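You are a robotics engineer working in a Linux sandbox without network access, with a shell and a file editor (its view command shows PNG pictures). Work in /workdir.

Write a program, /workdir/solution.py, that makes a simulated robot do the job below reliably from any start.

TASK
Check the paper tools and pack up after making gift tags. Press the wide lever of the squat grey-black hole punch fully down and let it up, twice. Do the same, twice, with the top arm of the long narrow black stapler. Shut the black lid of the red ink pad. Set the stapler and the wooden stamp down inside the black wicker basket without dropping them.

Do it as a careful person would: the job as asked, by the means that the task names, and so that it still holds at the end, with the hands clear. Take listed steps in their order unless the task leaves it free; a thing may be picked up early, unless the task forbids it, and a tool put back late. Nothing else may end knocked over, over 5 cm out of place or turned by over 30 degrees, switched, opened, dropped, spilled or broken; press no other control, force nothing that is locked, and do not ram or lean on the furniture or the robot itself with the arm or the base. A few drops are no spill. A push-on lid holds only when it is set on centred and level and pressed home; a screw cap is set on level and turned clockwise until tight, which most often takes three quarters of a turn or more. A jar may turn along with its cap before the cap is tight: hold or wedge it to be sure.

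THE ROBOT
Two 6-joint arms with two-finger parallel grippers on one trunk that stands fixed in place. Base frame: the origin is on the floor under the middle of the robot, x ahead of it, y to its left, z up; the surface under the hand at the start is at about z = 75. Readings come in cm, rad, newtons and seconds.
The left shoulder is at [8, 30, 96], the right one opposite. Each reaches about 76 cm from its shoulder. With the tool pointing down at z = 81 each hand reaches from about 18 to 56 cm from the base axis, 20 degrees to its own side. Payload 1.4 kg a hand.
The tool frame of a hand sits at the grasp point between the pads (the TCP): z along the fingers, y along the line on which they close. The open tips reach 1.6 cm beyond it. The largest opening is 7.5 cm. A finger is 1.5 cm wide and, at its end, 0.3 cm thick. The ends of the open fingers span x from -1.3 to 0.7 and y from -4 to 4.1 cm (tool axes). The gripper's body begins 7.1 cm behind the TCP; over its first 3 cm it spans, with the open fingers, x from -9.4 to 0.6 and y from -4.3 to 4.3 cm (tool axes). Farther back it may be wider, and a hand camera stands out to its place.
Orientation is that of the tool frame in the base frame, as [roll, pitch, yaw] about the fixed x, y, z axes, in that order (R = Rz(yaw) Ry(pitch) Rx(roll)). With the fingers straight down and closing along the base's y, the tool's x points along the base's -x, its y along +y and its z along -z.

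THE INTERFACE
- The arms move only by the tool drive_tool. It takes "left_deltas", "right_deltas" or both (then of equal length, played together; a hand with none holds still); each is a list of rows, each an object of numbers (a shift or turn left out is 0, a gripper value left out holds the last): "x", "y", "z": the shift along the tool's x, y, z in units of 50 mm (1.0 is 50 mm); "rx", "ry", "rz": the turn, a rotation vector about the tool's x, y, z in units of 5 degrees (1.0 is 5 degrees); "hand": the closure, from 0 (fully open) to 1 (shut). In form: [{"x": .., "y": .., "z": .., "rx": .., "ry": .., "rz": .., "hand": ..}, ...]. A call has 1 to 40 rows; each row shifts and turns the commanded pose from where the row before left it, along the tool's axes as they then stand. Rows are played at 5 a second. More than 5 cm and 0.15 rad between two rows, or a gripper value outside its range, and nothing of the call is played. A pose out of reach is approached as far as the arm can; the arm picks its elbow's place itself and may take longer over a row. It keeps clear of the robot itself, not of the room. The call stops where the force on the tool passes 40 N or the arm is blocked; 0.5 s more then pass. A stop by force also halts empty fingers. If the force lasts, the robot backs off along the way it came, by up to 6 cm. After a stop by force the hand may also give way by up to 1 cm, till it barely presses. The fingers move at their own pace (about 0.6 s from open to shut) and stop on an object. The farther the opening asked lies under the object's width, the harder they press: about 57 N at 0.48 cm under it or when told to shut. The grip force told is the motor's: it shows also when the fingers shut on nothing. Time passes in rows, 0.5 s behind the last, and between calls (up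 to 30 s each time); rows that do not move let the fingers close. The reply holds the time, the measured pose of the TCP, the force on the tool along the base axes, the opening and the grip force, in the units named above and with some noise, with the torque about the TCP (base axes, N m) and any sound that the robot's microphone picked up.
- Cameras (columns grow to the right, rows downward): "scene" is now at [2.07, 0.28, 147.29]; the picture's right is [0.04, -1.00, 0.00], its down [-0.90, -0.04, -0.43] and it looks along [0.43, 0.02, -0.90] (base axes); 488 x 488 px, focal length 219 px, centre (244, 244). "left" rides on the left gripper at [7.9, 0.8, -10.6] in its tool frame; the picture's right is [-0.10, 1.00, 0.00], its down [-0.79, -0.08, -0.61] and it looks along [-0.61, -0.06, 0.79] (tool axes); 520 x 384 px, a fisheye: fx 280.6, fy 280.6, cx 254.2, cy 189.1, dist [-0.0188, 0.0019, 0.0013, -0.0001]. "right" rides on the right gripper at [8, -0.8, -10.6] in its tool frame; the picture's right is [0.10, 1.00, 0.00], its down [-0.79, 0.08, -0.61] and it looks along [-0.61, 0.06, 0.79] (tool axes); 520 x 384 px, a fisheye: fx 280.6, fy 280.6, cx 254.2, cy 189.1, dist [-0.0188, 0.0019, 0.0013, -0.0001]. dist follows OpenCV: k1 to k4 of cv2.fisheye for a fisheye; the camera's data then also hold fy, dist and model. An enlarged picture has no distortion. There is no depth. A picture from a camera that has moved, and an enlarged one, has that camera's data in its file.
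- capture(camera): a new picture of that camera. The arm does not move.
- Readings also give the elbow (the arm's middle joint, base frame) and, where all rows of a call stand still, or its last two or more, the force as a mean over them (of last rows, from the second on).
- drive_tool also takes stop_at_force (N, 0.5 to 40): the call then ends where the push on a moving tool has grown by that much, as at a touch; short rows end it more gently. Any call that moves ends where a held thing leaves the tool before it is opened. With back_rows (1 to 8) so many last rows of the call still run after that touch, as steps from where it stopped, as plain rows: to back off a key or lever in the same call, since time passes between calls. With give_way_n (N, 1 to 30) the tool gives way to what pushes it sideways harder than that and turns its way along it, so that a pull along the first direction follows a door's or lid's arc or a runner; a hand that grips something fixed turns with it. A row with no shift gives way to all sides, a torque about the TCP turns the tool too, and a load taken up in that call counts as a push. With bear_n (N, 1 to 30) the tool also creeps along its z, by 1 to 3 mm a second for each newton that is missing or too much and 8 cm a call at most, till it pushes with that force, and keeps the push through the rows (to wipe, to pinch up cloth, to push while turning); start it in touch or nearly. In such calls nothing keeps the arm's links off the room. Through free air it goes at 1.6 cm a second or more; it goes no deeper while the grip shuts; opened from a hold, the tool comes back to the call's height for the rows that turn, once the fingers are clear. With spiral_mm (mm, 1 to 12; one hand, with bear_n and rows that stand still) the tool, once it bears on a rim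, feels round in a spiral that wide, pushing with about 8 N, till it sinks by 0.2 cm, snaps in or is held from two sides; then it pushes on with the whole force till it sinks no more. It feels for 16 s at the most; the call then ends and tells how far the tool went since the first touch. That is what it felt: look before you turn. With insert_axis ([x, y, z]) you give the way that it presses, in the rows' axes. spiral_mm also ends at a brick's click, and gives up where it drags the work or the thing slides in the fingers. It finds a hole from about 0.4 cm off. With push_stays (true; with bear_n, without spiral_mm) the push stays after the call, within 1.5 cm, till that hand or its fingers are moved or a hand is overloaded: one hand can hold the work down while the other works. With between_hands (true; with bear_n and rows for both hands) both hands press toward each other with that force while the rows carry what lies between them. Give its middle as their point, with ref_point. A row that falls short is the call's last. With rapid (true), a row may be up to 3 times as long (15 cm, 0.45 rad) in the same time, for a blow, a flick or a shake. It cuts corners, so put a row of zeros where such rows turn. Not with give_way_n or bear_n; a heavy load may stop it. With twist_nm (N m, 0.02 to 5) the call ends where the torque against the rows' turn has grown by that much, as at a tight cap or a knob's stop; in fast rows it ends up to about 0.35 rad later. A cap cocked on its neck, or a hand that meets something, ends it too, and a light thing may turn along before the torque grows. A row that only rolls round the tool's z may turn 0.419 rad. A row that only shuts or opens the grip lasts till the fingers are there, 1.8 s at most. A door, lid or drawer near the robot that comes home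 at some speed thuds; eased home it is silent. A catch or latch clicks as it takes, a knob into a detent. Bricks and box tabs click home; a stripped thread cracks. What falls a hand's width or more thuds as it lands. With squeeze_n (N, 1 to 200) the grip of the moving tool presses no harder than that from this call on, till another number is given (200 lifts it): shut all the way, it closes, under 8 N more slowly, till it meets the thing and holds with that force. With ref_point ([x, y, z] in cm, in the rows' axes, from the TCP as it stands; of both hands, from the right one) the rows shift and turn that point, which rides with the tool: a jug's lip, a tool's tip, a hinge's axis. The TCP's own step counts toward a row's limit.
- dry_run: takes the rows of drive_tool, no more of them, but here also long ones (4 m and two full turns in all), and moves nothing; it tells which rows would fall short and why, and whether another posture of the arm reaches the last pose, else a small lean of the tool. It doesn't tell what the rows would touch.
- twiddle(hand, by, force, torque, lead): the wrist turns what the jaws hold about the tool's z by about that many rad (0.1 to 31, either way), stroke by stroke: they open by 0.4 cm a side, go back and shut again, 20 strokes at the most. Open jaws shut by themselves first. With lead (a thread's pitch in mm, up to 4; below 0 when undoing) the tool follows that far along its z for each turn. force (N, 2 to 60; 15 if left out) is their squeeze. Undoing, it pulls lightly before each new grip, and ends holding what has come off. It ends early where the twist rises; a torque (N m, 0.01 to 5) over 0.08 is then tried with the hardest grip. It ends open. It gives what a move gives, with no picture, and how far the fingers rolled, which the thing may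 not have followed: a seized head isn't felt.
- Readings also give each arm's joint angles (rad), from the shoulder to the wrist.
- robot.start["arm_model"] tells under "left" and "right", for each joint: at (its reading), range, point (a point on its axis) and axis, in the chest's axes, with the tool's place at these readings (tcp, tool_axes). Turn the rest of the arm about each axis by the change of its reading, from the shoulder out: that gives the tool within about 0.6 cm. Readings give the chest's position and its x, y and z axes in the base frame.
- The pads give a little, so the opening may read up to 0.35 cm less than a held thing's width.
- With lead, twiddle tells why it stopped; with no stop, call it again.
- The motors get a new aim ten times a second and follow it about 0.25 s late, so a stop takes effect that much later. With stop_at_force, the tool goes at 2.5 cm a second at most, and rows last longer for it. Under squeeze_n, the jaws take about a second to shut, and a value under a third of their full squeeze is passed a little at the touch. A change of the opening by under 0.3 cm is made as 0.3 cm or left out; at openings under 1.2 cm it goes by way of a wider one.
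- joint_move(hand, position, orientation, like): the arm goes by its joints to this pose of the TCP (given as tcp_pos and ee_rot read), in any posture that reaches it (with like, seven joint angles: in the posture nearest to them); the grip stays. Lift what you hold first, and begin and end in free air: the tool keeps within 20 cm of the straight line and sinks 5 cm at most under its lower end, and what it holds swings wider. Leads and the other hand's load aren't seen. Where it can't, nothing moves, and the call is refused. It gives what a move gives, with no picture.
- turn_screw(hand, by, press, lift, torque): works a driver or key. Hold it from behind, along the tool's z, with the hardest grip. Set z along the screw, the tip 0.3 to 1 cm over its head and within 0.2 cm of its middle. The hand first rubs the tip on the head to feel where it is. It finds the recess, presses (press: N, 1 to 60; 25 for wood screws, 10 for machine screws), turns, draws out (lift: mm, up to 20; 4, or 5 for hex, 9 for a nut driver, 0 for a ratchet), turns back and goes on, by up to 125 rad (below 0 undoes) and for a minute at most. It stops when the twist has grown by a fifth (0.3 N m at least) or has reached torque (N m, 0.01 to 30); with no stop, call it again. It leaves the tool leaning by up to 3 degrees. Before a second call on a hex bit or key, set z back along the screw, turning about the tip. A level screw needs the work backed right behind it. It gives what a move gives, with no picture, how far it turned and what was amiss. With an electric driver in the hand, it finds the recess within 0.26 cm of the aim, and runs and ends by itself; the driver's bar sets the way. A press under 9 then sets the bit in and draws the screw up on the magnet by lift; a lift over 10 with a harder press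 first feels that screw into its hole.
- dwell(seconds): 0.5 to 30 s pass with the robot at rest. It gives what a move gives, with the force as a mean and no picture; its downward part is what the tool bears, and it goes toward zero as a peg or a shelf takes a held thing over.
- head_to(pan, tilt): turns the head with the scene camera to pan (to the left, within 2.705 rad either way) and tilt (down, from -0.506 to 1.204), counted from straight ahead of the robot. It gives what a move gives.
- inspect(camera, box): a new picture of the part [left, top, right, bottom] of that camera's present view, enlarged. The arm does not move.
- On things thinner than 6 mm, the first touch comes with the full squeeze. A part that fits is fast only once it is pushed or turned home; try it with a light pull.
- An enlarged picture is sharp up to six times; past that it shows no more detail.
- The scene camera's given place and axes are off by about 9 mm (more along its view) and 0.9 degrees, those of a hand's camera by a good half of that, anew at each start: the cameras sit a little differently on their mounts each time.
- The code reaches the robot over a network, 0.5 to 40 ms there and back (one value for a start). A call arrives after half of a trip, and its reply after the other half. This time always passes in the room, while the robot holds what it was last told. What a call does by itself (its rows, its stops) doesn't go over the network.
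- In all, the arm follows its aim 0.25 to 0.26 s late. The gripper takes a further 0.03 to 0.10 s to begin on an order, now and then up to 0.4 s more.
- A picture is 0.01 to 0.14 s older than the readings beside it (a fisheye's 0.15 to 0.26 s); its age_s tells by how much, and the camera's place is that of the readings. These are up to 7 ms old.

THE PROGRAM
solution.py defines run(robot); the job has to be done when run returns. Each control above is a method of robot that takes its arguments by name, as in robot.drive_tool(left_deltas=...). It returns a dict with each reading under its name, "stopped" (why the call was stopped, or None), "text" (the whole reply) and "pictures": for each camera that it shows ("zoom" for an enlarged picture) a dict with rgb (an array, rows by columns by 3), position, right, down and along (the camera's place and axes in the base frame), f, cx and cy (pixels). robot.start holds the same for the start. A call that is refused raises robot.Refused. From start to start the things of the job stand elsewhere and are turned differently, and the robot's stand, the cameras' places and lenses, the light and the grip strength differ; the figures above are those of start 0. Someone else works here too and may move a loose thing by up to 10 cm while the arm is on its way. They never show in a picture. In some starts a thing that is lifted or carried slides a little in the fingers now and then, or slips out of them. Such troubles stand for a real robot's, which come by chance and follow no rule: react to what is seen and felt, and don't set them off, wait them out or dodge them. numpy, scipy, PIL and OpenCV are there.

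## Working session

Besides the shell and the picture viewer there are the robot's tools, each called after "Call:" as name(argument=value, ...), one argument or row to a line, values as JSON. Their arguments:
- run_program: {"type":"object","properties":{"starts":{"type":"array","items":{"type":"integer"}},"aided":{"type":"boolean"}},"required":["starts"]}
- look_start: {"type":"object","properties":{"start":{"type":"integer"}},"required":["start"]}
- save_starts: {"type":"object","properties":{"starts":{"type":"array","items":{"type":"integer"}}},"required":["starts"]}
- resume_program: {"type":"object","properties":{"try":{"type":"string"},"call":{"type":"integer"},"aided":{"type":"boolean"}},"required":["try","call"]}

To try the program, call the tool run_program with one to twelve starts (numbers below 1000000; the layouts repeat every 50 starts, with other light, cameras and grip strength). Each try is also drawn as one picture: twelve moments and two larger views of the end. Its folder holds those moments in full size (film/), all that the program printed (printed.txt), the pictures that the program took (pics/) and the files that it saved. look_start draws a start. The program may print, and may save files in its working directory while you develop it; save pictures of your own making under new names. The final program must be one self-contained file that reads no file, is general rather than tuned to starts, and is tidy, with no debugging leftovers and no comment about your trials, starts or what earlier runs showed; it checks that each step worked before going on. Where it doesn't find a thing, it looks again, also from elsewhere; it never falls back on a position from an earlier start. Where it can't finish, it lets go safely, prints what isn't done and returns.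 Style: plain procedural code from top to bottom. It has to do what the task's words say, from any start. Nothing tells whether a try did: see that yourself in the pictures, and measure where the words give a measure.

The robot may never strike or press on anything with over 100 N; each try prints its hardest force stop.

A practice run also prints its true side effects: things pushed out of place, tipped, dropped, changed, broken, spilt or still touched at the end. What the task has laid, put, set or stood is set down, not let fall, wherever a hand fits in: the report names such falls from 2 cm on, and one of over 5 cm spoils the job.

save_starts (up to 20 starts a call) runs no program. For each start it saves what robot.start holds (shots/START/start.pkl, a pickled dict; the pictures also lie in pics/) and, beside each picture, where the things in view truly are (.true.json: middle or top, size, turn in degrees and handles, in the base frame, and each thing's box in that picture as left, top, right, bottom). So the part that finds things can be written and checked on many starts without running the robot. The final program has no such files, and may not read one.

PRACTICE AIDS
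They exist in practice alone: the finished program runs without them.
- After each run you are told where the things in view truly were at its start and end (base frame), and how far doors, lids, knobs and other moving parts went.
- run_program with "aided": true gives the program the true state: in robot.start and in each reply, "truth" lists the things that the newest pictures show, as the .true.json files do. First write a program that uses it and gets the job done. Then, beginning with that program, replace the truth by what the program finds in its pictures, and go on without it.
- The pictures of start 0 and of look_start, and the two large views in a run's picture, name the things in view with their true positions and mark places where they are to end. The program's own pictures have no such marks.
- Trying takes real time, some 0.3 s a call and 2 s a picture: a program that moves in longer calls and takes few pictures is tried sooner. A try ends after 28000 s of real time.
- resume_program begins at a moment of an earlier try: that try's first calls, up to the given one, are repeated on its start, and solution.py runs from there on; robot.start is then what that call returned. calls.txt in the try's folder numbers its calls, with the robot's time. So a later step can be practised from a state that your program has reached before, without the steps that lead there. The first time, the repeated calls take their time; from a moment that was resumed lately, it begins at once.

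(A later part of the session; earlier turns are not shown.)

```bash
cd /workdir; sed -n 880,1220p solution.py
```

```text
def basket_depth(basket, points):
    """How far points lie inside the outer face of the basket's wall."""
    local = (points - basket["pos"]) @ basket["rot"]
    half = BASKET_FOOT + (BASKET_RIM - BASKET_FOOT) * ramp(local[..., 2:], 0, BASKET_HEIGHT) - 2
    return 2 - box_distance(local[..., :2], -half, half)


def distance_to(thing, points):
    """How far points lie from a thing; for the basket, from its walls and handles."""
    local = (points - thing["pos"]) @ thing["rot"]
    if thing["name"] != BASKET:
        return np.min([box_distance(local, part.min(0), part.max(0)) for part in thing["shape"]], 0)
    aside, above = np.abs(basket_depth(thing, points) - 0.6) - 0.6, local[..., 2] - BASKET_HEIGHT
    wall = np.where(above > 0, np.hypot(np.maximum(aside, 0), above), aside)
    handle = np.hypot(np.abs(local[..., 0]) - 17.8, np.hypot(local[..., 1], np.maximum(above, 0)) - 5.3) - 0.6
    return np.minimum(wall, np.maximum(handle, -above))


def all_but(job, name):
    return [thing for thing in job["things"].values() if thing["name"] != name]


def clutter_distance(job, points):
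    cells = points - job["head_error"] - job["clutter_origin"]
    return map_coordinates(job["clutter"], np.moveaxis(cells, -1, 0), order=1, mode="nearest")


def crowding(job, hand, pos, rot, things, width, load=NO_LOAD, margin=0.0):
    """The cost of tool poses for coming near things, clutter, the table or the robot's body."""
    centres, radii = arm_points(hand, pos, rot, np.vstack([load, hand_points(width)]))
    doubt = np.minimum(0.06 * np.linalg.norm(centres - pos[:, None], axis=-1), 1.0)
    gaps = np.min([box_distance(centres, low, high) for low, high in OWN_BODY], 0)
    for thing in things:
        near = np.linalg.norm(centres - middle_of(thing), axis=-1) < (34 if thing["name"] == BASKET else 17)
        gaps[near] = np.minimum(gaps[near], distance_to(thing, centres[near]))
    gaps -= radii
    height = (centres[..., 2] - TABLE - radii - doubt)[:, len(load):].min(1)
    clutter = (clutter_distance(job, centres) - radii - doubt).min(1)
    return (3 * np.maximum(2 + margin - (gaps - doubt).min(1), 0) ** 2 + 8 * np.maximum(1 - height, 0) ** 2
            + 1.5 * np.clip(2 + margin - clutter, 0, 6) ** 2 + OUT_OF_QUESTION * ((gaps.min(1) < 0.1) | (height < 0)))


def strain(job, hand, pos, rot, *surroundings):
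    """The cost of tool poses: for joints near their ends, for crowding, and for having led nowhere before."""
    room = joint_room(joints_for(hand, pos, rot))
    cost = 5 * ramp(room, 0.2, 0.02) ** 2 + OUT_OF_QUESTION * (room < 0.02) * (1.02 - room)
    cost[room > 0] += crowding(job, hand, pos[room > 0], rot[room > 0], *surroundings)
    for place, axes in job["blind_poses"][hand]:
        cost += 8 * ramp(np.linalg.norm(pos - place, axis=1), 4, 2) * ramp((rot * axes).sum((1, 2)), 2.3, 2.9)
    return cost


def raised(hand, pos, rot, lifts):
    """Poses above the given one, pitched or drawn in no more than the joints demand."""
    pitch, back = grid(np.radians(np.arange(0, 61, 3)), np.arange(0, 15, 1.5)).T
    outward = about(2, bearing(hand, pos))[:, 0]
    rots = turn(pitch[:, None] * np.cross(outward, UP)) @ rot
    places = pos + np.multiply.outer(lifts, UP)[:, None] - back[:, None] * outward
    wanted = np.clip(joint_room(joints_for(hand, pos[None], rot[None]))[0], 0.02, 0.08)
    room = joint_room(joints_for(hand, places, np.broadcast_to(rots, places.shape + (3,))))
    best = (6 * pitch + 0.7 * back + 300 * np.maximum(wanted - room, 0)).argmin(1)
    return places[np.arange(len(lifts)), best], rots[best]


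def swing(hand, first, last):
    """Poses from first to last with the joints turning evenly, and without a dip on the way."""
    ends = joints_for(hand, np.array([first[0], last[0]]), np.array([first[1], last[1]]))
    count = int(max(np.linalg.norm(last[0] - first[0]) / 2.5, np.abs(ends[1] - ends[0]).max() / 0.1)) + 2
    pos, rot = pose_for(hand, np.linspace(ends[0], ends[1], count))
    pos[:, 2] = np.maximum(pos[:, 2], np.linspace(first[0][2], last[0][2], count))
    return pos, rot


def plan_route(job, hand, goal, things):
    """Up, across and down to the goal, no higher than needed. Gives the cost and the poses."""
    start, width, load = job["aim"][hand], opening_of(job, hand), job["load"][hand]
    routes = []
    for level in TABLE + np.arange(0, 38, 3):
        (up_pos, up_rot), (down_pos, down_rot) = (
            raised(hand, *end, np.linspace(0, level - end[0][2], int((level - end[0][2]) / 3) + 2)
                   if level > end[0][2] else np.zeros(1)) for end in (start, goal))
        across = swing(hand, (up_pos[-1], up_rot[-1]), (down_pos[-1], down_rot[-1]))
        pos, rot = within_reach(hand, np.concatenate([up_pos[1:], across[0][1:], down_pos[-2::-1]]),
                                np.concatenate([up_rot[1:], across[1][1:], down_rot[-2::-1]]))
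        length = np.linalg.norm(np.diff(np.vstack([start[0], pos]), axis=0), axis=1).sum()
        margin = min(0.25 * np.linalg.norm(goal[0] - start[0]), 2.5)
        sagging = across[0] - 0.5 * margin * UP
        cost = (0.4 * crowding(job, hand, pos, rot, things, width, load).sum()
                + 0.5 * crowding(job, hand, sagging, across[1], things, width, load, margin).max())
        routes.append((cost + 0.15 * length, list(zip(pos, rot))))
    return min(routes, key=lambda route: route[0])


# ---------------------------------------------------------------- choosing poses

# For each lever: where to press, a point on its axis, and how far it turns about y.
LEVERS = {PUNCH: (np.array([3.5, 0, 7.15]), np.array([-2.9, 0, 3.4]), np.radians(16)),
          STAPLER: (np.array([-4.3, 0, 5.9]), np.array([5.85, 0, 2.4]), np.radians(-9))}
# Where a standing thing can be gripped, and its width there.
HOLDS = {STAPLER: [((0.3, 0, 4.5), 3.5), ((-4.0, 0, 4.9), 3.3), ((4.0, 0, 4.0), 3.3)], STAMP: [((0, 0, 5.8), 2.9)]}


def plan_look(job, hand, thing, rot):
    """A pose close to the thing from which the hand's camera sees it whole, away from where it failed to."""
    back, aside, away, up = grid([-2, 0, 2, 4], [-4, 0, 4], np.arange(5, 19, 1.5), [0, 3, 6]).T
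    pos = middle_of(thing) + np.c_[-back, aside, -away] @ rot.T + up[:, None] * UP
    corners = np.vstack([part[::5] for part in parts_of(thing)])
    rays = corners - (pos + rot @ CAMERA)[:, None]
    slope = -(rays @ rot[:, 0]) / (rays @ rot[:, 2])
    unseen = (slope < 0.08) | (slope > 1.4)
    for other in all_but(job, thing["name"]):
        unseen |= (distance_to(other, corners - np.multiply.outer(np.arange(0.2, 1, 0.15), rays)) < 0.3).any(0)
    cost = strain(job, hand, pos, np.tile(rot, (len(pos), 1, 1)), all_but(job, None), WIDE_OPEN, NO_LOAD, 1.5)
    cost += 25 * unseen.mean(1) + 0.6 * np.linalg.norm(pos - middle_of(thing), axis=1) + 0.4 * np.abs(aside)
    for tried in job["poor_looks"][hand]:
        cost += 10 * ramp(np.linalg.norm(pos - tried, axis=1), 7, 0)
    return pos[cost.argmin()], rot


def plan_stroke(job, thing, hands):
    """How to stand the shut fingers on a lever: under the wrist, so that the push goes straight down,
    and steeply, since slanting fingers slide off."""
    grip, axis, angle = LEVERS[thing["name"]]
    top, bottom = (thing["pos"] + thing["rot"] @ (axis + about(1, a) @ (grip - axis)) for a in (0.0, angle))
    heading, pitch, lean = np.radians(grid(np.arange(-90, 91, 15), np.arange(-10, 46, 3), np.arange(-30, 31, 6))).T
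    others, plans = all_but(job, thing["name"]), []
    for hand in hands:
        rot = attitude(bearing(hand, top) + heading, pitch, lean)
        pos, slant = bottom - rot @ FINGERTIP, np.arccos(-rot[:, 2, 2])
        wrist = links_for(hand, joints_for(hand, pos, rot))[1]
        cost = 0.04 * ((wrist - bottom)[:, :2] ** 2).sum(1) + np.abs(heading) + 2 * slant ** 2
        cost += 65 * ramp(slant, 0.42, 0.72) ** 2
        cost += np.maximum(*(strain(job, hand, pos + lift * UP, rot, others, 0.0) for lift in (0, 4)))
        plans.append({"cost": 2 * cost.min() if is_upright(thing) else np.inf, "hand": hand,
                      "rot": rot[cost.argmin()], "top": top, "bottom": bottom})
    return min(plans, key=lambda plan: plan["cost"])


def plan_lid(job, hand, name):
    """A sweep of the shut fingers: down behind the lid, up to its edge, and round with it until it is shut."""
    pad = job["things"][name]
    angles = np.r_[pad["lid"], pad["lid"], np.linspace(pad["lid"], 0, 13)]
    side, heading, first, last = grid([-2, 0, 2], np.radians(np.arange(-45, 46, 15)),
                                      np.radians(np.arange(0, 61, 5)), np.radians(np.arange(0, 46, 5))).T[..., None]
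    pitch = last + (first - last) * angles / max(pad["lid"], 0.01)
    rot = attitude(np.arctan2(pad["rot"][1, 0], pad["rot"][0, 0]) + heading + 0 * pitch, pitch, 0 * pitch)
    lid, fingers = pad["rot"] @ about(1, angles), rot[..., 2]
    edge = pad["pos"] + pad["rot"] @ LID_HINGE + lid @ [-LID_LENGTH, 0, LID_THICK] + side[..., None] * pad["rot"][:, 1]
    steep = np.cos(pitch)[..., None]
    on_edge = (fingers * lid[..., 2]).sum(-1, keepdims=True) > 0
    pos = edge + np.where(on_edge, np.maximum(1.7 / steep, 2.2) * fingers, 2.2 * lid[..., 0])
    pos -= rot @ (FINGERTIP + [0.4, 0, 0])
    pos[:, :2] += 2.0 * ramp(pad["lid"], 0.6, 1.3) / steep[:, :2] * (pad["rot"][:, 0] - 0.08 * UP)
    pos[:, 0] -= 4.5 * fingers[:, 0]
    some = [0, 1, 2, 5, 8, 11, 14]
    cost = strain(job, hand, pos[:, some].reshape(-1, 3), rot[:, some].reshape(-1, 3, 3), all_but(job, name), 0.0)
    cost = cost.reshape(len(pos), -1).max(1) + (0.3 * np.abs(side) + 2 * np.abs(heading) + 6 * first + 4 * last)[:, 0]
    best = cost.argmin()
    return {"cost": cost[best], "hand": hand, "rot": rot[best, 0], "sweep": list(zip(pos[best], rot[best]))}


def load_of(thing, pos, rot):
    """Balls, in tool axes, on the corners and edges of a held thing."""
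    boxes = [grid(np.linspace(low[0], high[0], int((high[0] - low[0]) / 3.5) + 2), *zip(low[1:], high[1:]))
             for low, high in ((part.min(0), part.max(0)) for part in thing["shape"][::2])]
    points = (np.vstack(boxes) @ thing["rot"].T + thing["pos"] - pos) @ rot
    return np.c_[points, np.zeros(len(points))]


def holds_of(thing):
    """Where to grip a thing, best first, and how wide it is there: the stapler across its arm,
    the stamp by its knob, and either across its body if it has fallen over."""
    if is_upright(thing):
        return [(thing["pos"] + thing["rot"] @ point, width) for point, width in HOLDS[thing["name"]]]
    if thing["name"] == STAPLER:
        point, width = [1.0, 0, 2.7], 5.0
    else:
        point, width = [0, 0, 0.9], 5.2 if abs(thing["rot"][2, 0]) < 0.5 else 3.2
    point = thing["pos"] + thing["rot"] @ point
    return [(np.r_[point[:2], max(point[2], thing["pos"][2] - thing["rest"] + 2.4)], width)]


def grasps_at(job, hand, thing, point, width):
    """The best grasp at this point for each pitch of the fingers."""
    if thing["name"] == STAMP and is_upright(thing):
        headings = bearing(hand, point) + np.radians(np.arange(-90, 91, 15))
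        leans, lean_cost = np.arange(-40, 41, 10), 12
    else:
        length = thing["rot"][:, 0 if thing["name"] == STAPLER else 2]
        headings = np.arctan2(length[1], length[0]) + [0, np.pi]
        leans, lean_cost = np.arange(-24, 25, 4), 120
    heading, pitch, lean, depth, spare = grid(headings, np.radians(np.arange(-40, 66, 5)), np.radians(leans),
                                              [-1.2, -0.4, 0.4], [2.0, 3.4]).T
    rot = attitude(heading, pitch, lean)
    pos = point - np.einsum("nij,nj->ni", rot, np.c_[0.4 * depth - 0.35, 0 * depth, depth])
    as_now = ramp((rot * job["aim"][hand][1]).sum((1, 2)), 2.75, 2.9)
    cost = lean_cost * lean ** 2 + 2 * pitch ** 2 + 1.5 * (3.4 - spare) + 1.5 * (1 - as_now)
    cost += 3 * (depth + (1.2 if thing["name"] == STAPLER else 0.6)) ** 2
    openings = np.minimum(width + spare, WIDE_OPEN)
    for opening in np.unique(openings):
        these = np.flatnonzero(openings == opening)
        cost[these] += np.maximum(*(strain(job, hand, pos[these] - back * rot[these, :, 2], rot[these],
                                           all_but(job, thing["name"]), opening) for back in (0, 3.5)))
    best = [np.flatnonzero(pitch == value)[cost[pitch == value].argmin()] for value in np.unique(pitch)]
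    return [{"cost": cost[i], "hand": hand, "pos": pos[i], "rot": rot[i], "opening": openings[i], "width": width}
            for i in best]


def plan_grasps(job, hand, thing):
    """Ways to grip a thing, best first. Other holds than the best count only where that one is crowded."""
    first, *others = holds_of(thing)
    grasps = grasps_at(job, hand, thing, *first)
    for hold in others if min(grasp["cost"] for grasp in grasps) > 20 else ():
        grasps += [dict(grasp, cost=grasp["cost"] + 15) for grasp in grasps_at(job, hand, thing, *hold)]
    return sorted((grasp for grasp in grasps if grasp["cost"] < OUT_OF_QUESTION), key=lambda grasp: grasp["cost"])


def plan_placings(job, thing, grasp, spots, spot_cost, count):
    """The best few ways to set the grasped thing down on one of the spots, the way down included."""
    hand, middle, others = grasp["hand"], middle_of(thing), all_but(job, thing["name"])
    index, yaw = grid(np.arange(len(spots)), np.radians(np.arange(0, 360, 15))).T
    index, spin = index.astype(int), about(2, yaw)
    shifts = spots[index] - [middle[0], middle[1], thing["pos"][2] - thing["rest"]]
    pos, rot = middle + shifts + spin @ (grasp["pos"] - middle), spin @ grasp["rot"]
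    load, opening = load_of(thing, grasp["pos"], grasp["rot"]), grasp["width"] + 2
    liking = spot_cost(spots[index], spin @ thing["rot"])
    cost = liking + strain(job, hand, pos, rot, others, opening, load, 1.0)
    placings = []
    for i in np.argsort(cost)[:4 * count]:
        column = raised(hand, pos[i], rot[i], np.arange(3, 19 if spots[0, 2] > TABLE else 7, 3.0))
        way_down = strain(job, hand, *column, others, opening, load, 1.0).max()
        placings.append({"cost": max(cost[i], liking[i] + way_down), "pos": pos[i], "rot": rot[i],
                         "thing": resting_at(shifted(thing, *shifts[i, :2], yaw[i]), spots[0, 2])})
    return sorted(placings, key=lambda placing: placing["cost"])[:count]


def plan_into_basket(job, thing, grasp):
    """Where in the basket to set the thing; the first thing goes toward one end, to leave room."""
    basket = job["things"][BASKET]
    spots = grid(np.arange(-12, 12.1, 2), np.arange(-6, 6.1, 2), [BASKET_FLOOR]) @ basket["rot"].T + basket["pos"]
    spots[:, 2] = TABLE + BASKET_FLOOR

    def spot_cost(places, _):
        return 4 * ramp(np.abs((places - basket["pos"]) @ basket["rot"][:, 0]), 6, 0) * (not job["packed"])

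    return plan_placings(job, thing, grasp, spots, spot_cost, 2)[0]


def plan_onto_table(job, thing, grasp, count):
    """Free places on the table from which the arm on the basket's side can take the thing with ease."""
    basket = job["things"][BASKET]
    packer = min(HANDS, key=lambda hand: np.linalg.norm(basket["pos"] - SLEW_AXIS[hand]))
    spots = grid(np.arange(28, 70, 2.5), np.arange(-30, 31, 2.5), [TABLE])
    spots = spots[(table_room(job, spots) > 4) & (basket_depth(basket, spots) < -5)]
    corners = np.vstack(thing["shape"])[::4]

    def spot_cost(places, rots):
        offset = (places - SLEW_AXIS[packer])[:, :2]
        askew = 1 - (unit(offset) * rots[:, :2, 0]).sum(1) ** 2
        edge = table_room(job, places[:, None] + corners @ rots.transpose(0, 2, 1)).min(1)
        return (0.03 * np.maximum(np.linalg.norm(offset, axis=1) - 42, 0) ** 2 + 3 * np.maximum(4 - edge, 0) ** 2
                + 6 * askew * (thing["name"] == STAPLER) + 6 * ramp(distance_to(basket, places + 12 * UP), 11, 3))

    return plan_placings(job, thing, grasp, spots, spot_cost, count)


def plan_direct(job, thing, hands):
    """The best grasp and placing that take the thing straight into the basket."""
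    best = {"cost": np.inf}
    for hand in hands:
        for grasp in plan_grasps(job, hand, thing)[:10]:
            if grasp["cost"] < best["cost"]:
                placing = plan_into_basket(job, thing, grasp)
                if grasp["cost"] + placing["cost"] < best["cost"]:
                    best = dict(grasp, cost=grasp["cost"] + placing["cost"], placing=placing, to_basket=True)
    return best


def here_or_elsewhere(job, hand, thing, planner):
    """The planner's plan for the thing where it stands if that is easy, else a carry to a better place."""
    best = planner(job, thing, [hand])
    for grasp in plan_grasps(job, hand, thing)[:2] if best["cost"] > 12 else ():
        if grasp["cost"] + 12 < best["cost"]:
            for placing in plan_onto_table(job, thing, grasp, 2):
                cost = grasp["cost"] + placing["cost"] + 6
                if cost < best["cost"]:
                    cost += planner(job, placing["thing"], HANDS)["cost"]
                if cost < best["cost"]:
                    best = dict(grasp, cost=cost, placing=placing, to_basket=False)
    return best


def plan_press(job, hand, name):
    """A stroke on the thing's lever. The stapler, which is to be moved anyway, may be carried off first."""
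    thing = job["things"][name]
    return here_or_elsewhere(job, hand, thing, plan_stroke) if name == STAPLER else plan_stroke(job, thing, [hand])


def plan_carry(job, hand, name):
    """A carry into the basket, or first to a better place on the table."""
    return here_or_elsewhere(job, hand, job["things"][name], plan_direct)


# ---------------------------------------------------------------- getting about

HEAD_POSES = [(0.15, 0.95), (0.4, 0.9), (-0.2, 1.0)]


def travel(job, hand, goal):
    """Take the tool to a pose, round or over what is in the way. False if it was stopped."""
    return follow(job, hand, plan_route(job, hand, goal, all_but(job, None))[1])


def rise(job, hand, height):
    """Take the tool straight up, as nearly as the arm can."""
    return follow(job, hand, zip(*raised(hand, *job["aim"][hand], np.linspace(0, height, 6)[1:])), pace=1.5)


def regain_aim(job, hand):
    """A stop leaves the command known only roughly; in free air it lies close to the tool."""
    if hand in job["were_stopped"]:
        job["aim"][hand] = pose_of(job, hand)


def back_off(job, hand):
    """Lift the tool clear of what it touches."""
    rise(job, hand, 4)
    regain_aim(job, hand)


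def resting_pose(hand):
    """High up and to the side, out of the head's view of the table."""
    side = 1 if hand == "left" else -1
    return np.array([29.0, side * 49.0, TABLE + 26]), attitude(side * np.radians(40), np.radians(12), 0.0)


def withdraw(job):
    """Bring both hands to their resting poses."""
    for hand in HANDS:
        for _ in range(3):
```

```bash
cd /workdir; sed -n 1220,1550p solution.py; python3 - <<'E'
import ast,re,collections
src=open('/workdir/solution.py').read()
t=ast.parse(src)
names=collections.Counter(n.id for n in ast.walk(t) if isinstance(n,ast.Name) and isinstance(n.ctx,ast.Load))
for n in t.body:
    if isinstance(n,ast.FunctionDef):
        if names[n.name]==0: print('unused fn',n.name)
        loads={m.id for m in ast.walk(n) if isinstance(m,ast.Name) and isinstance(m.ctx,ast.Load)}
        for m in ast.walk(n):
            if isinstance(m,ast.Name) and isinstance(m.ctx,ast.Store) and m.id not in loads and m.id!='_': print('unused local',n.name,m.id)
        for a in n.args.args:
            if a.arg not in loads: print('unused arg',n.name,a.arg)
    elif isinstance(n,ast.Assign):
        for m in ast.walk(n):
            if isinstance(m,ast.Name) and isinstance(m.ctx,ast.Store) and names[m.id]==0: print('unused const',m.id)
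E
```

```text
        for _ in range(3):
            if np.linalg.norm(pose_of(job, hand)[0] - resting_pose(hand)[0]) < 5:
                break
            if not travel(job, hand, resting_pose(hand)):
                back_off(job, hand)
        regain_aim(job, hand)
    job["were_stopped"].clear()


def aim_head(job, pan, tilt):
    job["reading"] = job["robot"].head_to(pan=pan, tilt=tilt)
    job["head_picture"] = job["robot"].capture(camera="scene")["pictures"]["scene"]


def get_ready(job):
    """Lift both hands clear of everything, swing them aside, and find the table."""
    for hand in HANDS:
        pos, rot = resting_pose(hand)
        rise(job, hand, max(pos[2] - job["aim"][hand][0][2], 0.1))
        follow(job, hand, zip(*swing(hand, job["aim"][hand], (pos, rot))))
        set_opening(job, hand, WIDE_OPEN)
        hand_view(job, hand)
    aim_head(job, *HEAD_POSES[0])
    map_table(job)


def search_from_above(job, hand, name):
    """Hold a hand out over the table and look for a thing with its camera."""
    spot = np.array([54.0, 14.0 if hand == "left" else -14.0, TABLE + 26])
    pos, rot = within_reach(hand, spot[None], attitude(bearing(hand, spot), np.radians(20), 0.0)[None])
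    if crowding(job, hand, pos, rot, all_but(job, None), WIDE_OPEN)[0] < 10:
        set_opening(job, hand, WIDE_OPEN)
        if travel(job, hand, (pos[0], rot[0])):
            view = without(hand_view(job, hand), on_table(job))
            score, thing = best_match(job, view, ways_to_lie(name), lambda match: fit_from_hand(view, match, rot[0]))
            if score > 0.7:
                job["things"][name] = resting_at(thing, TABLE)
        withdraw(job)


def survey(job, *needed):
    """Take the hands out of the way and look over the table. If a needed thing doesn't show, look again
    with the head turned other ways, and then with the empty hands. True if all of them were found."""
    withdraw(job)
    for head_pose in HEAD_POSES[1:] + HEAD_POSES[:1]:
        view = locate(job, [name for name in SHAPES if name not in job["packed"]])
        map_clutter(job, view)
        if all(name in job["things"] for name in needed):
            return True
        aim_head(job, *head_pose)
    for name in needed:
        for hand in HANDS:
            if name not in job["things"] and not len(job["load"][hand]):
                search_from_above(job, hand, name)
    map_clutter(job, view)
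    return all(name in job["things"] for name in needed)


def approach(job, name, planner):
    """Plan the work on a thing, bring the better placed hand close, and plan again from what its camera sees.
    Gives the plan, or None if the thing isn't there or can't be reached. A hand that keeps failing gives way."""
    plans = {hand: planner(job, hand, name) for hand in HANDS}
    able = [hand for hand in HANDS if plans[hand]["cost"] < OUT_OF_QUESTION]
    if not able:
        return None
    hand = min(able, key=lambda hand: plans[hand]["cost"] + 15 * len(job["poor_looks"][hand][1:]))
    plan = plans[hand]
    align_head(job, hand)
    for looks_left in (2, 1, 0):
        expected = job["things"][name]
        look_pos, look_rot = plan_look(job, hand, expected, plan["rot"])
        set_opening(job, hand, WIDE_OPEN)
        seen = travel(job, hand, (look_pos, look_rot)) and sight_from_hand(job, hand, expected)
        if not seen:
            break
        if looks_left == 2:
            learn_offset(job, hand, expected, seen)
        job["things"][name] = seen
        plan = planner(job, hand, name)
        if plan["cost"] >= OUT_OF_QUESTION:
            break
        miss = np.linalg.norm(middle_of(seen) - middle_of(expected))
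        if not looks_left or miss < 1.5 and np.linalg.norm(turn_between(look_rot, plan["rot"])) < 0.45:
            job["poor_looks"] = {hand: [] for hand in HANDS}
            return plan
    job["poor_looks"][hand].append(look_pos)
    return None


# ---------------------------------------------------------------- carrying

HOVER = 4.5  # how far above its place a held thing stops before it is lowered by feel


def holding(job, grasp):
    """Whether the shut fingers stand as far apart as the thing is wide."""
    return abs(opening_of(job, grasp["hand"]) - grasp["width"]) < 0.9


def let_go(job, hand):
    """Open the fingers a little and take them up and away."""
    set_opening(job, hand, min(opening_of(job, hand) + 2.4, WIDE_OPEN))
    job["load"][hand] = NO_LOAD
    pos, rot = job["aim"][hand]
    follow(job, hand, [(pos - 1.5 * rot[:, 2] + 2.5 * UP, rot)], pace=0.8)


def pick_up(job, name, plan):
    """Grip the thing and lift it a little. False if it was no longer there or the fingers missed it."""
    hand, pos, rot = plan["hand"], plan["pos"], plan["rot"]
    set_opening(job, hand, plan["opening"])
    ready = pos - 3.5 * rot[:, 2] + 1.0 * UP
    if not travel(job, hand, (ready, rot)):
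        return False
    settle(job, hand, ready)
    shift = last_look(job, hand, job["things"][name])
    if shift is None:
        return False
    if follow(job, hand, [(pos + shift + 0.6 * lag_of(job, hand), rot)], pace=0.7):
        settle(job, hand, pos + shift)
        drive(job, hand, [{"hand": 1.0}, STILL, STILL])
        if holding(job, plan):
            job["packed"].pop(name, None)
            job["load"][hand] = load_of(job["things"].pop(name), pos, rot)
            follow(job, hand, [(job["aim"][hand][0] + 4 * UP, rot)], pace=0.7)
            return True
    let_go(job, hand)
    return False


def lower(job, hand, pos, rot):
    """From above a pose, lower a held thing in small steps until the hand no longer follows.
    True if that is near the pose."""
    settle(job, hand, pos + HOVER * UP, 0.3)
    heights = []
    for step in (2.2,) + (0.8,) * 11:
        ran = follow(job, hand, [(job["aim"][hand][0] - step * UP, rot)], pace=0.4)
        heights.append(pose_of(job, hand)[0][2])
        pushing = -lag_of(job, hand)[2]
        if not ran or pushing > 3 or len(heights) > 2 and heights[-3] - heights[-1] < 0.45:
            break
    follow(job, hand, [(job["aim"][hand][0] + 0.7 * max(pushing, 0) * UP, rot)], pace=0.5)
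    return np.linalg.norm(pose_of(job, hand)[0] - pos) < 4


def place_in_basket(job, thing, grasp):
    """Bring the thing over the basket, see that the basket is still there, and choose a place in it."""
    hand, placing = grasp["hand"], plan_into_basket(job, thing, grasp)
    if placing["cost"] < OUT_OF_QUESTION:
        over = raised(hand, placing["pos"], placing["rot"], np.array([BASKET_HEIGHT + 4]))
        if travel(job, hand, (over[0][0], over[1][0])):
            locate(job, [BASKET])
            if BASKET in job["things"] or survey(job, BASKET):
                return plan_into_basket(job, thing, grasp)
    return None


def set_down(job, thing, grasp, to_basket):
    """Set the held thing down in the basket or on the table. True if it stands there, still held."""
    hand = grasp["hand"]
    if to_basket:
        placing = place_in_basket(job, thing, grasp)
    else:
        placing = plan_onto_table(job, thing, grasp, 2)[0] if grasp["to_basket"] else grasp["placing"]
    if not (placing and placing["cost"] < OUT_OF_QUESTION and holding(job, grasp)
            and travel(job, hand, (placing["pos"] + HOVER * UP, placing["rot"]))
            and lower(job, hand, placing["pos"], placing["rot"]) and holding(job, grasp)):
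        return False
    if to_basket:
        note_packed(job, placing["thing"])
    else:
        job["things"][thing["name"]] = placing["thing"]
    return True


def carry(job, name, plan):
    """Move the thing as planned, or failing that put it back. Afterwards the hand is empty.
    True if the thing was set down in the basket."""
    hand, thing = plan["hand"], job["things"][name]
    if not pick_up(job, name, plan):
        return False
    for to_basket in (plan["to_basket"], plan["to_basket"], False, False):
        if not holding(job, plan) or set_down(job, thing, plan, to_basket and BASKET in job["things"]):
            break
        back_off(job, hand)
    else:
        travel(job, hand, (plan["pos"] + HOVER * UP, plan["rot"]))
        lower(job, hand, plan["pos"], plan["rot"])
    let_go(job, hand)
    return name in job["packed"]


# ---------------------------------------------------------------- the levers and the lid

def press_once(job, name, plan):
    """Press a lever, harder step by step, past its knock at the end stop or until it sinks no
    further, and let it up. True if it went right down."""
    hand, rot = plan["hand"], plan["rot"]
    top, bottom = plan["top"] - rot @ FINGERTIP, plan["bottom"] - rot @ FINGERTIP
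    settle(job, hand, top + 1.5 * UP)
    shift = last_look(job, hand, job["things"][name])
    if shift is None:
        return False
    shift = (shift + 0.5 * lag_of(job, hand)) * [1, 1, 0]
    follow(job, hand, [(top + shift, rot)], pace=0.5)
    heights, knocked = [np.inf], False
    for force in (12, 19, 24, 28, 32, 36, 40, 44):
        ran = follow(job, hand, [pushing_aim(hand, bottom + shift, rot, force)], pace=0.5)
        heights.append(tip_height(job, hand))
        slid_off = heights[-1] < TABLE + 2.4
        at_end = knocked or not ran or force > 30 and heights[-2] - heights[-1] < 0.12
        knocked = knocked or told(job, "thud") and not slid_off
        if at_end or slid_off:
            break
    if ran:
        follow(job, hand, [(bottom + shift, rot)], pace=0.6)
    else:
        back_off(job, hand)
    follow(job, hand, [(top + shift + 2.5 * UP, rot)], pace=0.6)
    return knocked or at_end and force > 24 and not slid_off and min(heights) < plan["bottom"][2] - 0.3


def work_lever(job, name):
    """Press a lever fully down and let it up, twice."""
    presses = 0
    for _ in range(7):
        plan = survey(job, name, BASKET) and approach(job, name, plan_press)
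        if plan and "placing" in plan:
            carry(job, name, plan)
        elif plan:
            hand, rot = plan["hand"], plan["rot"]
            set_opening(job, hand, 0.0)
            if travel(job, hand, (plan["top"] - rot @ FINGERTIP + 2 * UP, rot)):
                while presses < 2 and press_once(job, name, plan):
                    presses += 1
        if presses == 2:
            return True
    return False


def sweep_lid(job, plan):
    """Draw the lid down with the shut fingers and press it home. True if it clicked."""
    hand, (above, behind, *sweep) = plan["hand"], plan["sweep"]
    set_opening(job, hand, 0.0)
    if not travel(job, hand, above):
        return False
    settle(job, hand, above[0], 0.3)
    if last_look(job, hand, job["things"][PAD]) is None:
        return False
    follow(job, hand, [(behind[0] + 0.7 * lag_of(job, hand), behind[1])], pace=0.6)
    settle(job, hand, behind[0], 0.3)
    lag = 0.5 * lag_of(job, hand)
    ran = follow(job, hand, [(pos + lag, rot) for pos, rot in sweep], pace=0.6)
    clicked, (pos, rot) = told(job, "click"), sweep[-1]
    for force in (8, 16, 24):
        if ran and (force == 8 or not clicked):
            ran = follow(job, hand, [pushing_aim(hand, pos + lag, rot, force)], pace=0.5)
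            clicked = clicked or told(job, "click")
    if ran:
        follow(job, hand, [(pos + lag, rot)], pace=0.6)
    back_off(job, hand)
    job["things"][PAD] = with_lid(job["things"][PAD], 0.0)
    return clicked


def shut_lid(job, name):
    """Shut the pad. It has to look shut, and to have clicked or have been pressed once more."""
    sweeps, clicked = 0, False
    for _ in range(6):
        if survey(job, name):
            score, pad = inspected(job, job["things"][name], all_but(job, name))
            if score > 0.5:
                job["things"][name] = pad
            if job["things"][name]["lid"] < 0.2 and (clicked or sweeps > 1):
                return True
            plan = approach(job, name, plan_lid)
            if plan:
                clicked = sweep_lid(job, plan)
                sweeps += 1
    return False


# ---------------------------------------------------------------- packing

def is_packed(job, name):
    """Look for the thing in the basket. The wall may hide one that was set down there;
    it then counts as packed unless it shows on the table."""
    withdraw(job)
    view = locate(job, [BASKET])
    seen = BASKET in job["things"] and find_in_basket(job, name)
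    if seen:
        note_packed(job, seen)
    elif name in job["packed"] and discover(job, view, name, least=0.75):
        del job["packed"][name], job["things"][name]
    return name in job["packed"]


def pack(job, name):
    """Carry the thing, by way of the table if need be, until it has been set down in the basket."""
    for _ in range(8):
        plan = survey(job, name, BASKET) and approach(job, name, plan_carry)
        set_in = plan and carry(job, name, plan)
        left_on_table = name in job["things"] and name not in job["packed"]
        if not left_on_table and is_packed(job, name) and set_in:
            return True
    if name in job["packed"]:
        job["fell_in"].append(name)
    return name in job["packed"]


# ---------------------------------------------------------------- the job

def run(robot):
    job = {"robot": robot, "reading": robot.start, "things": {}, "packed": {}, "fell_in": [], "were_stopped": set(),
           "load": {hand: NO_LOAD for hand in HANDS}, "mount": {hand: (0.2, np.zeros(3)) for hand in HANDS},
           "head_error": np.zeros(3), "head_misses": {hand: [] for hand in HANDS},
           "poor_looks": {hand: [] for hand in HANDS}, "blind_poses": {hand: [] for hand in HANDS}}
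    job["aim"] = {hand: pose_of(job, hand) for hand in HANDS}
    steps = [("press the hole punch twice", work_lever, PUNCH), ("press the stapler twice", work_lever, STAPLER),
             ("shut the ink pad", shut_lid, PAD), ("set the stapler in the basket", pack, STAPLER),
             ("set the stamp in the basket", pack, STAMP)]
    get_ready(job)
    while steps and steps[0][1](job, steps[0][2]):
        steps.pop(0)
    withdraw(job)
    undone = [f"set the {name} down gently (it fell into the basket)" for name in job["fell_in"]]
    undone += [step[0] for step in steps]
    print("Not done: " + "; ".join(undone) if undone else "All done.")
unused fn run
```

```bash
cd /workdir; cp solution.py dev/solution_048.py; ls runs | grep -E "start4[0-9][0-9]" | head
```

```text
(no output)
```

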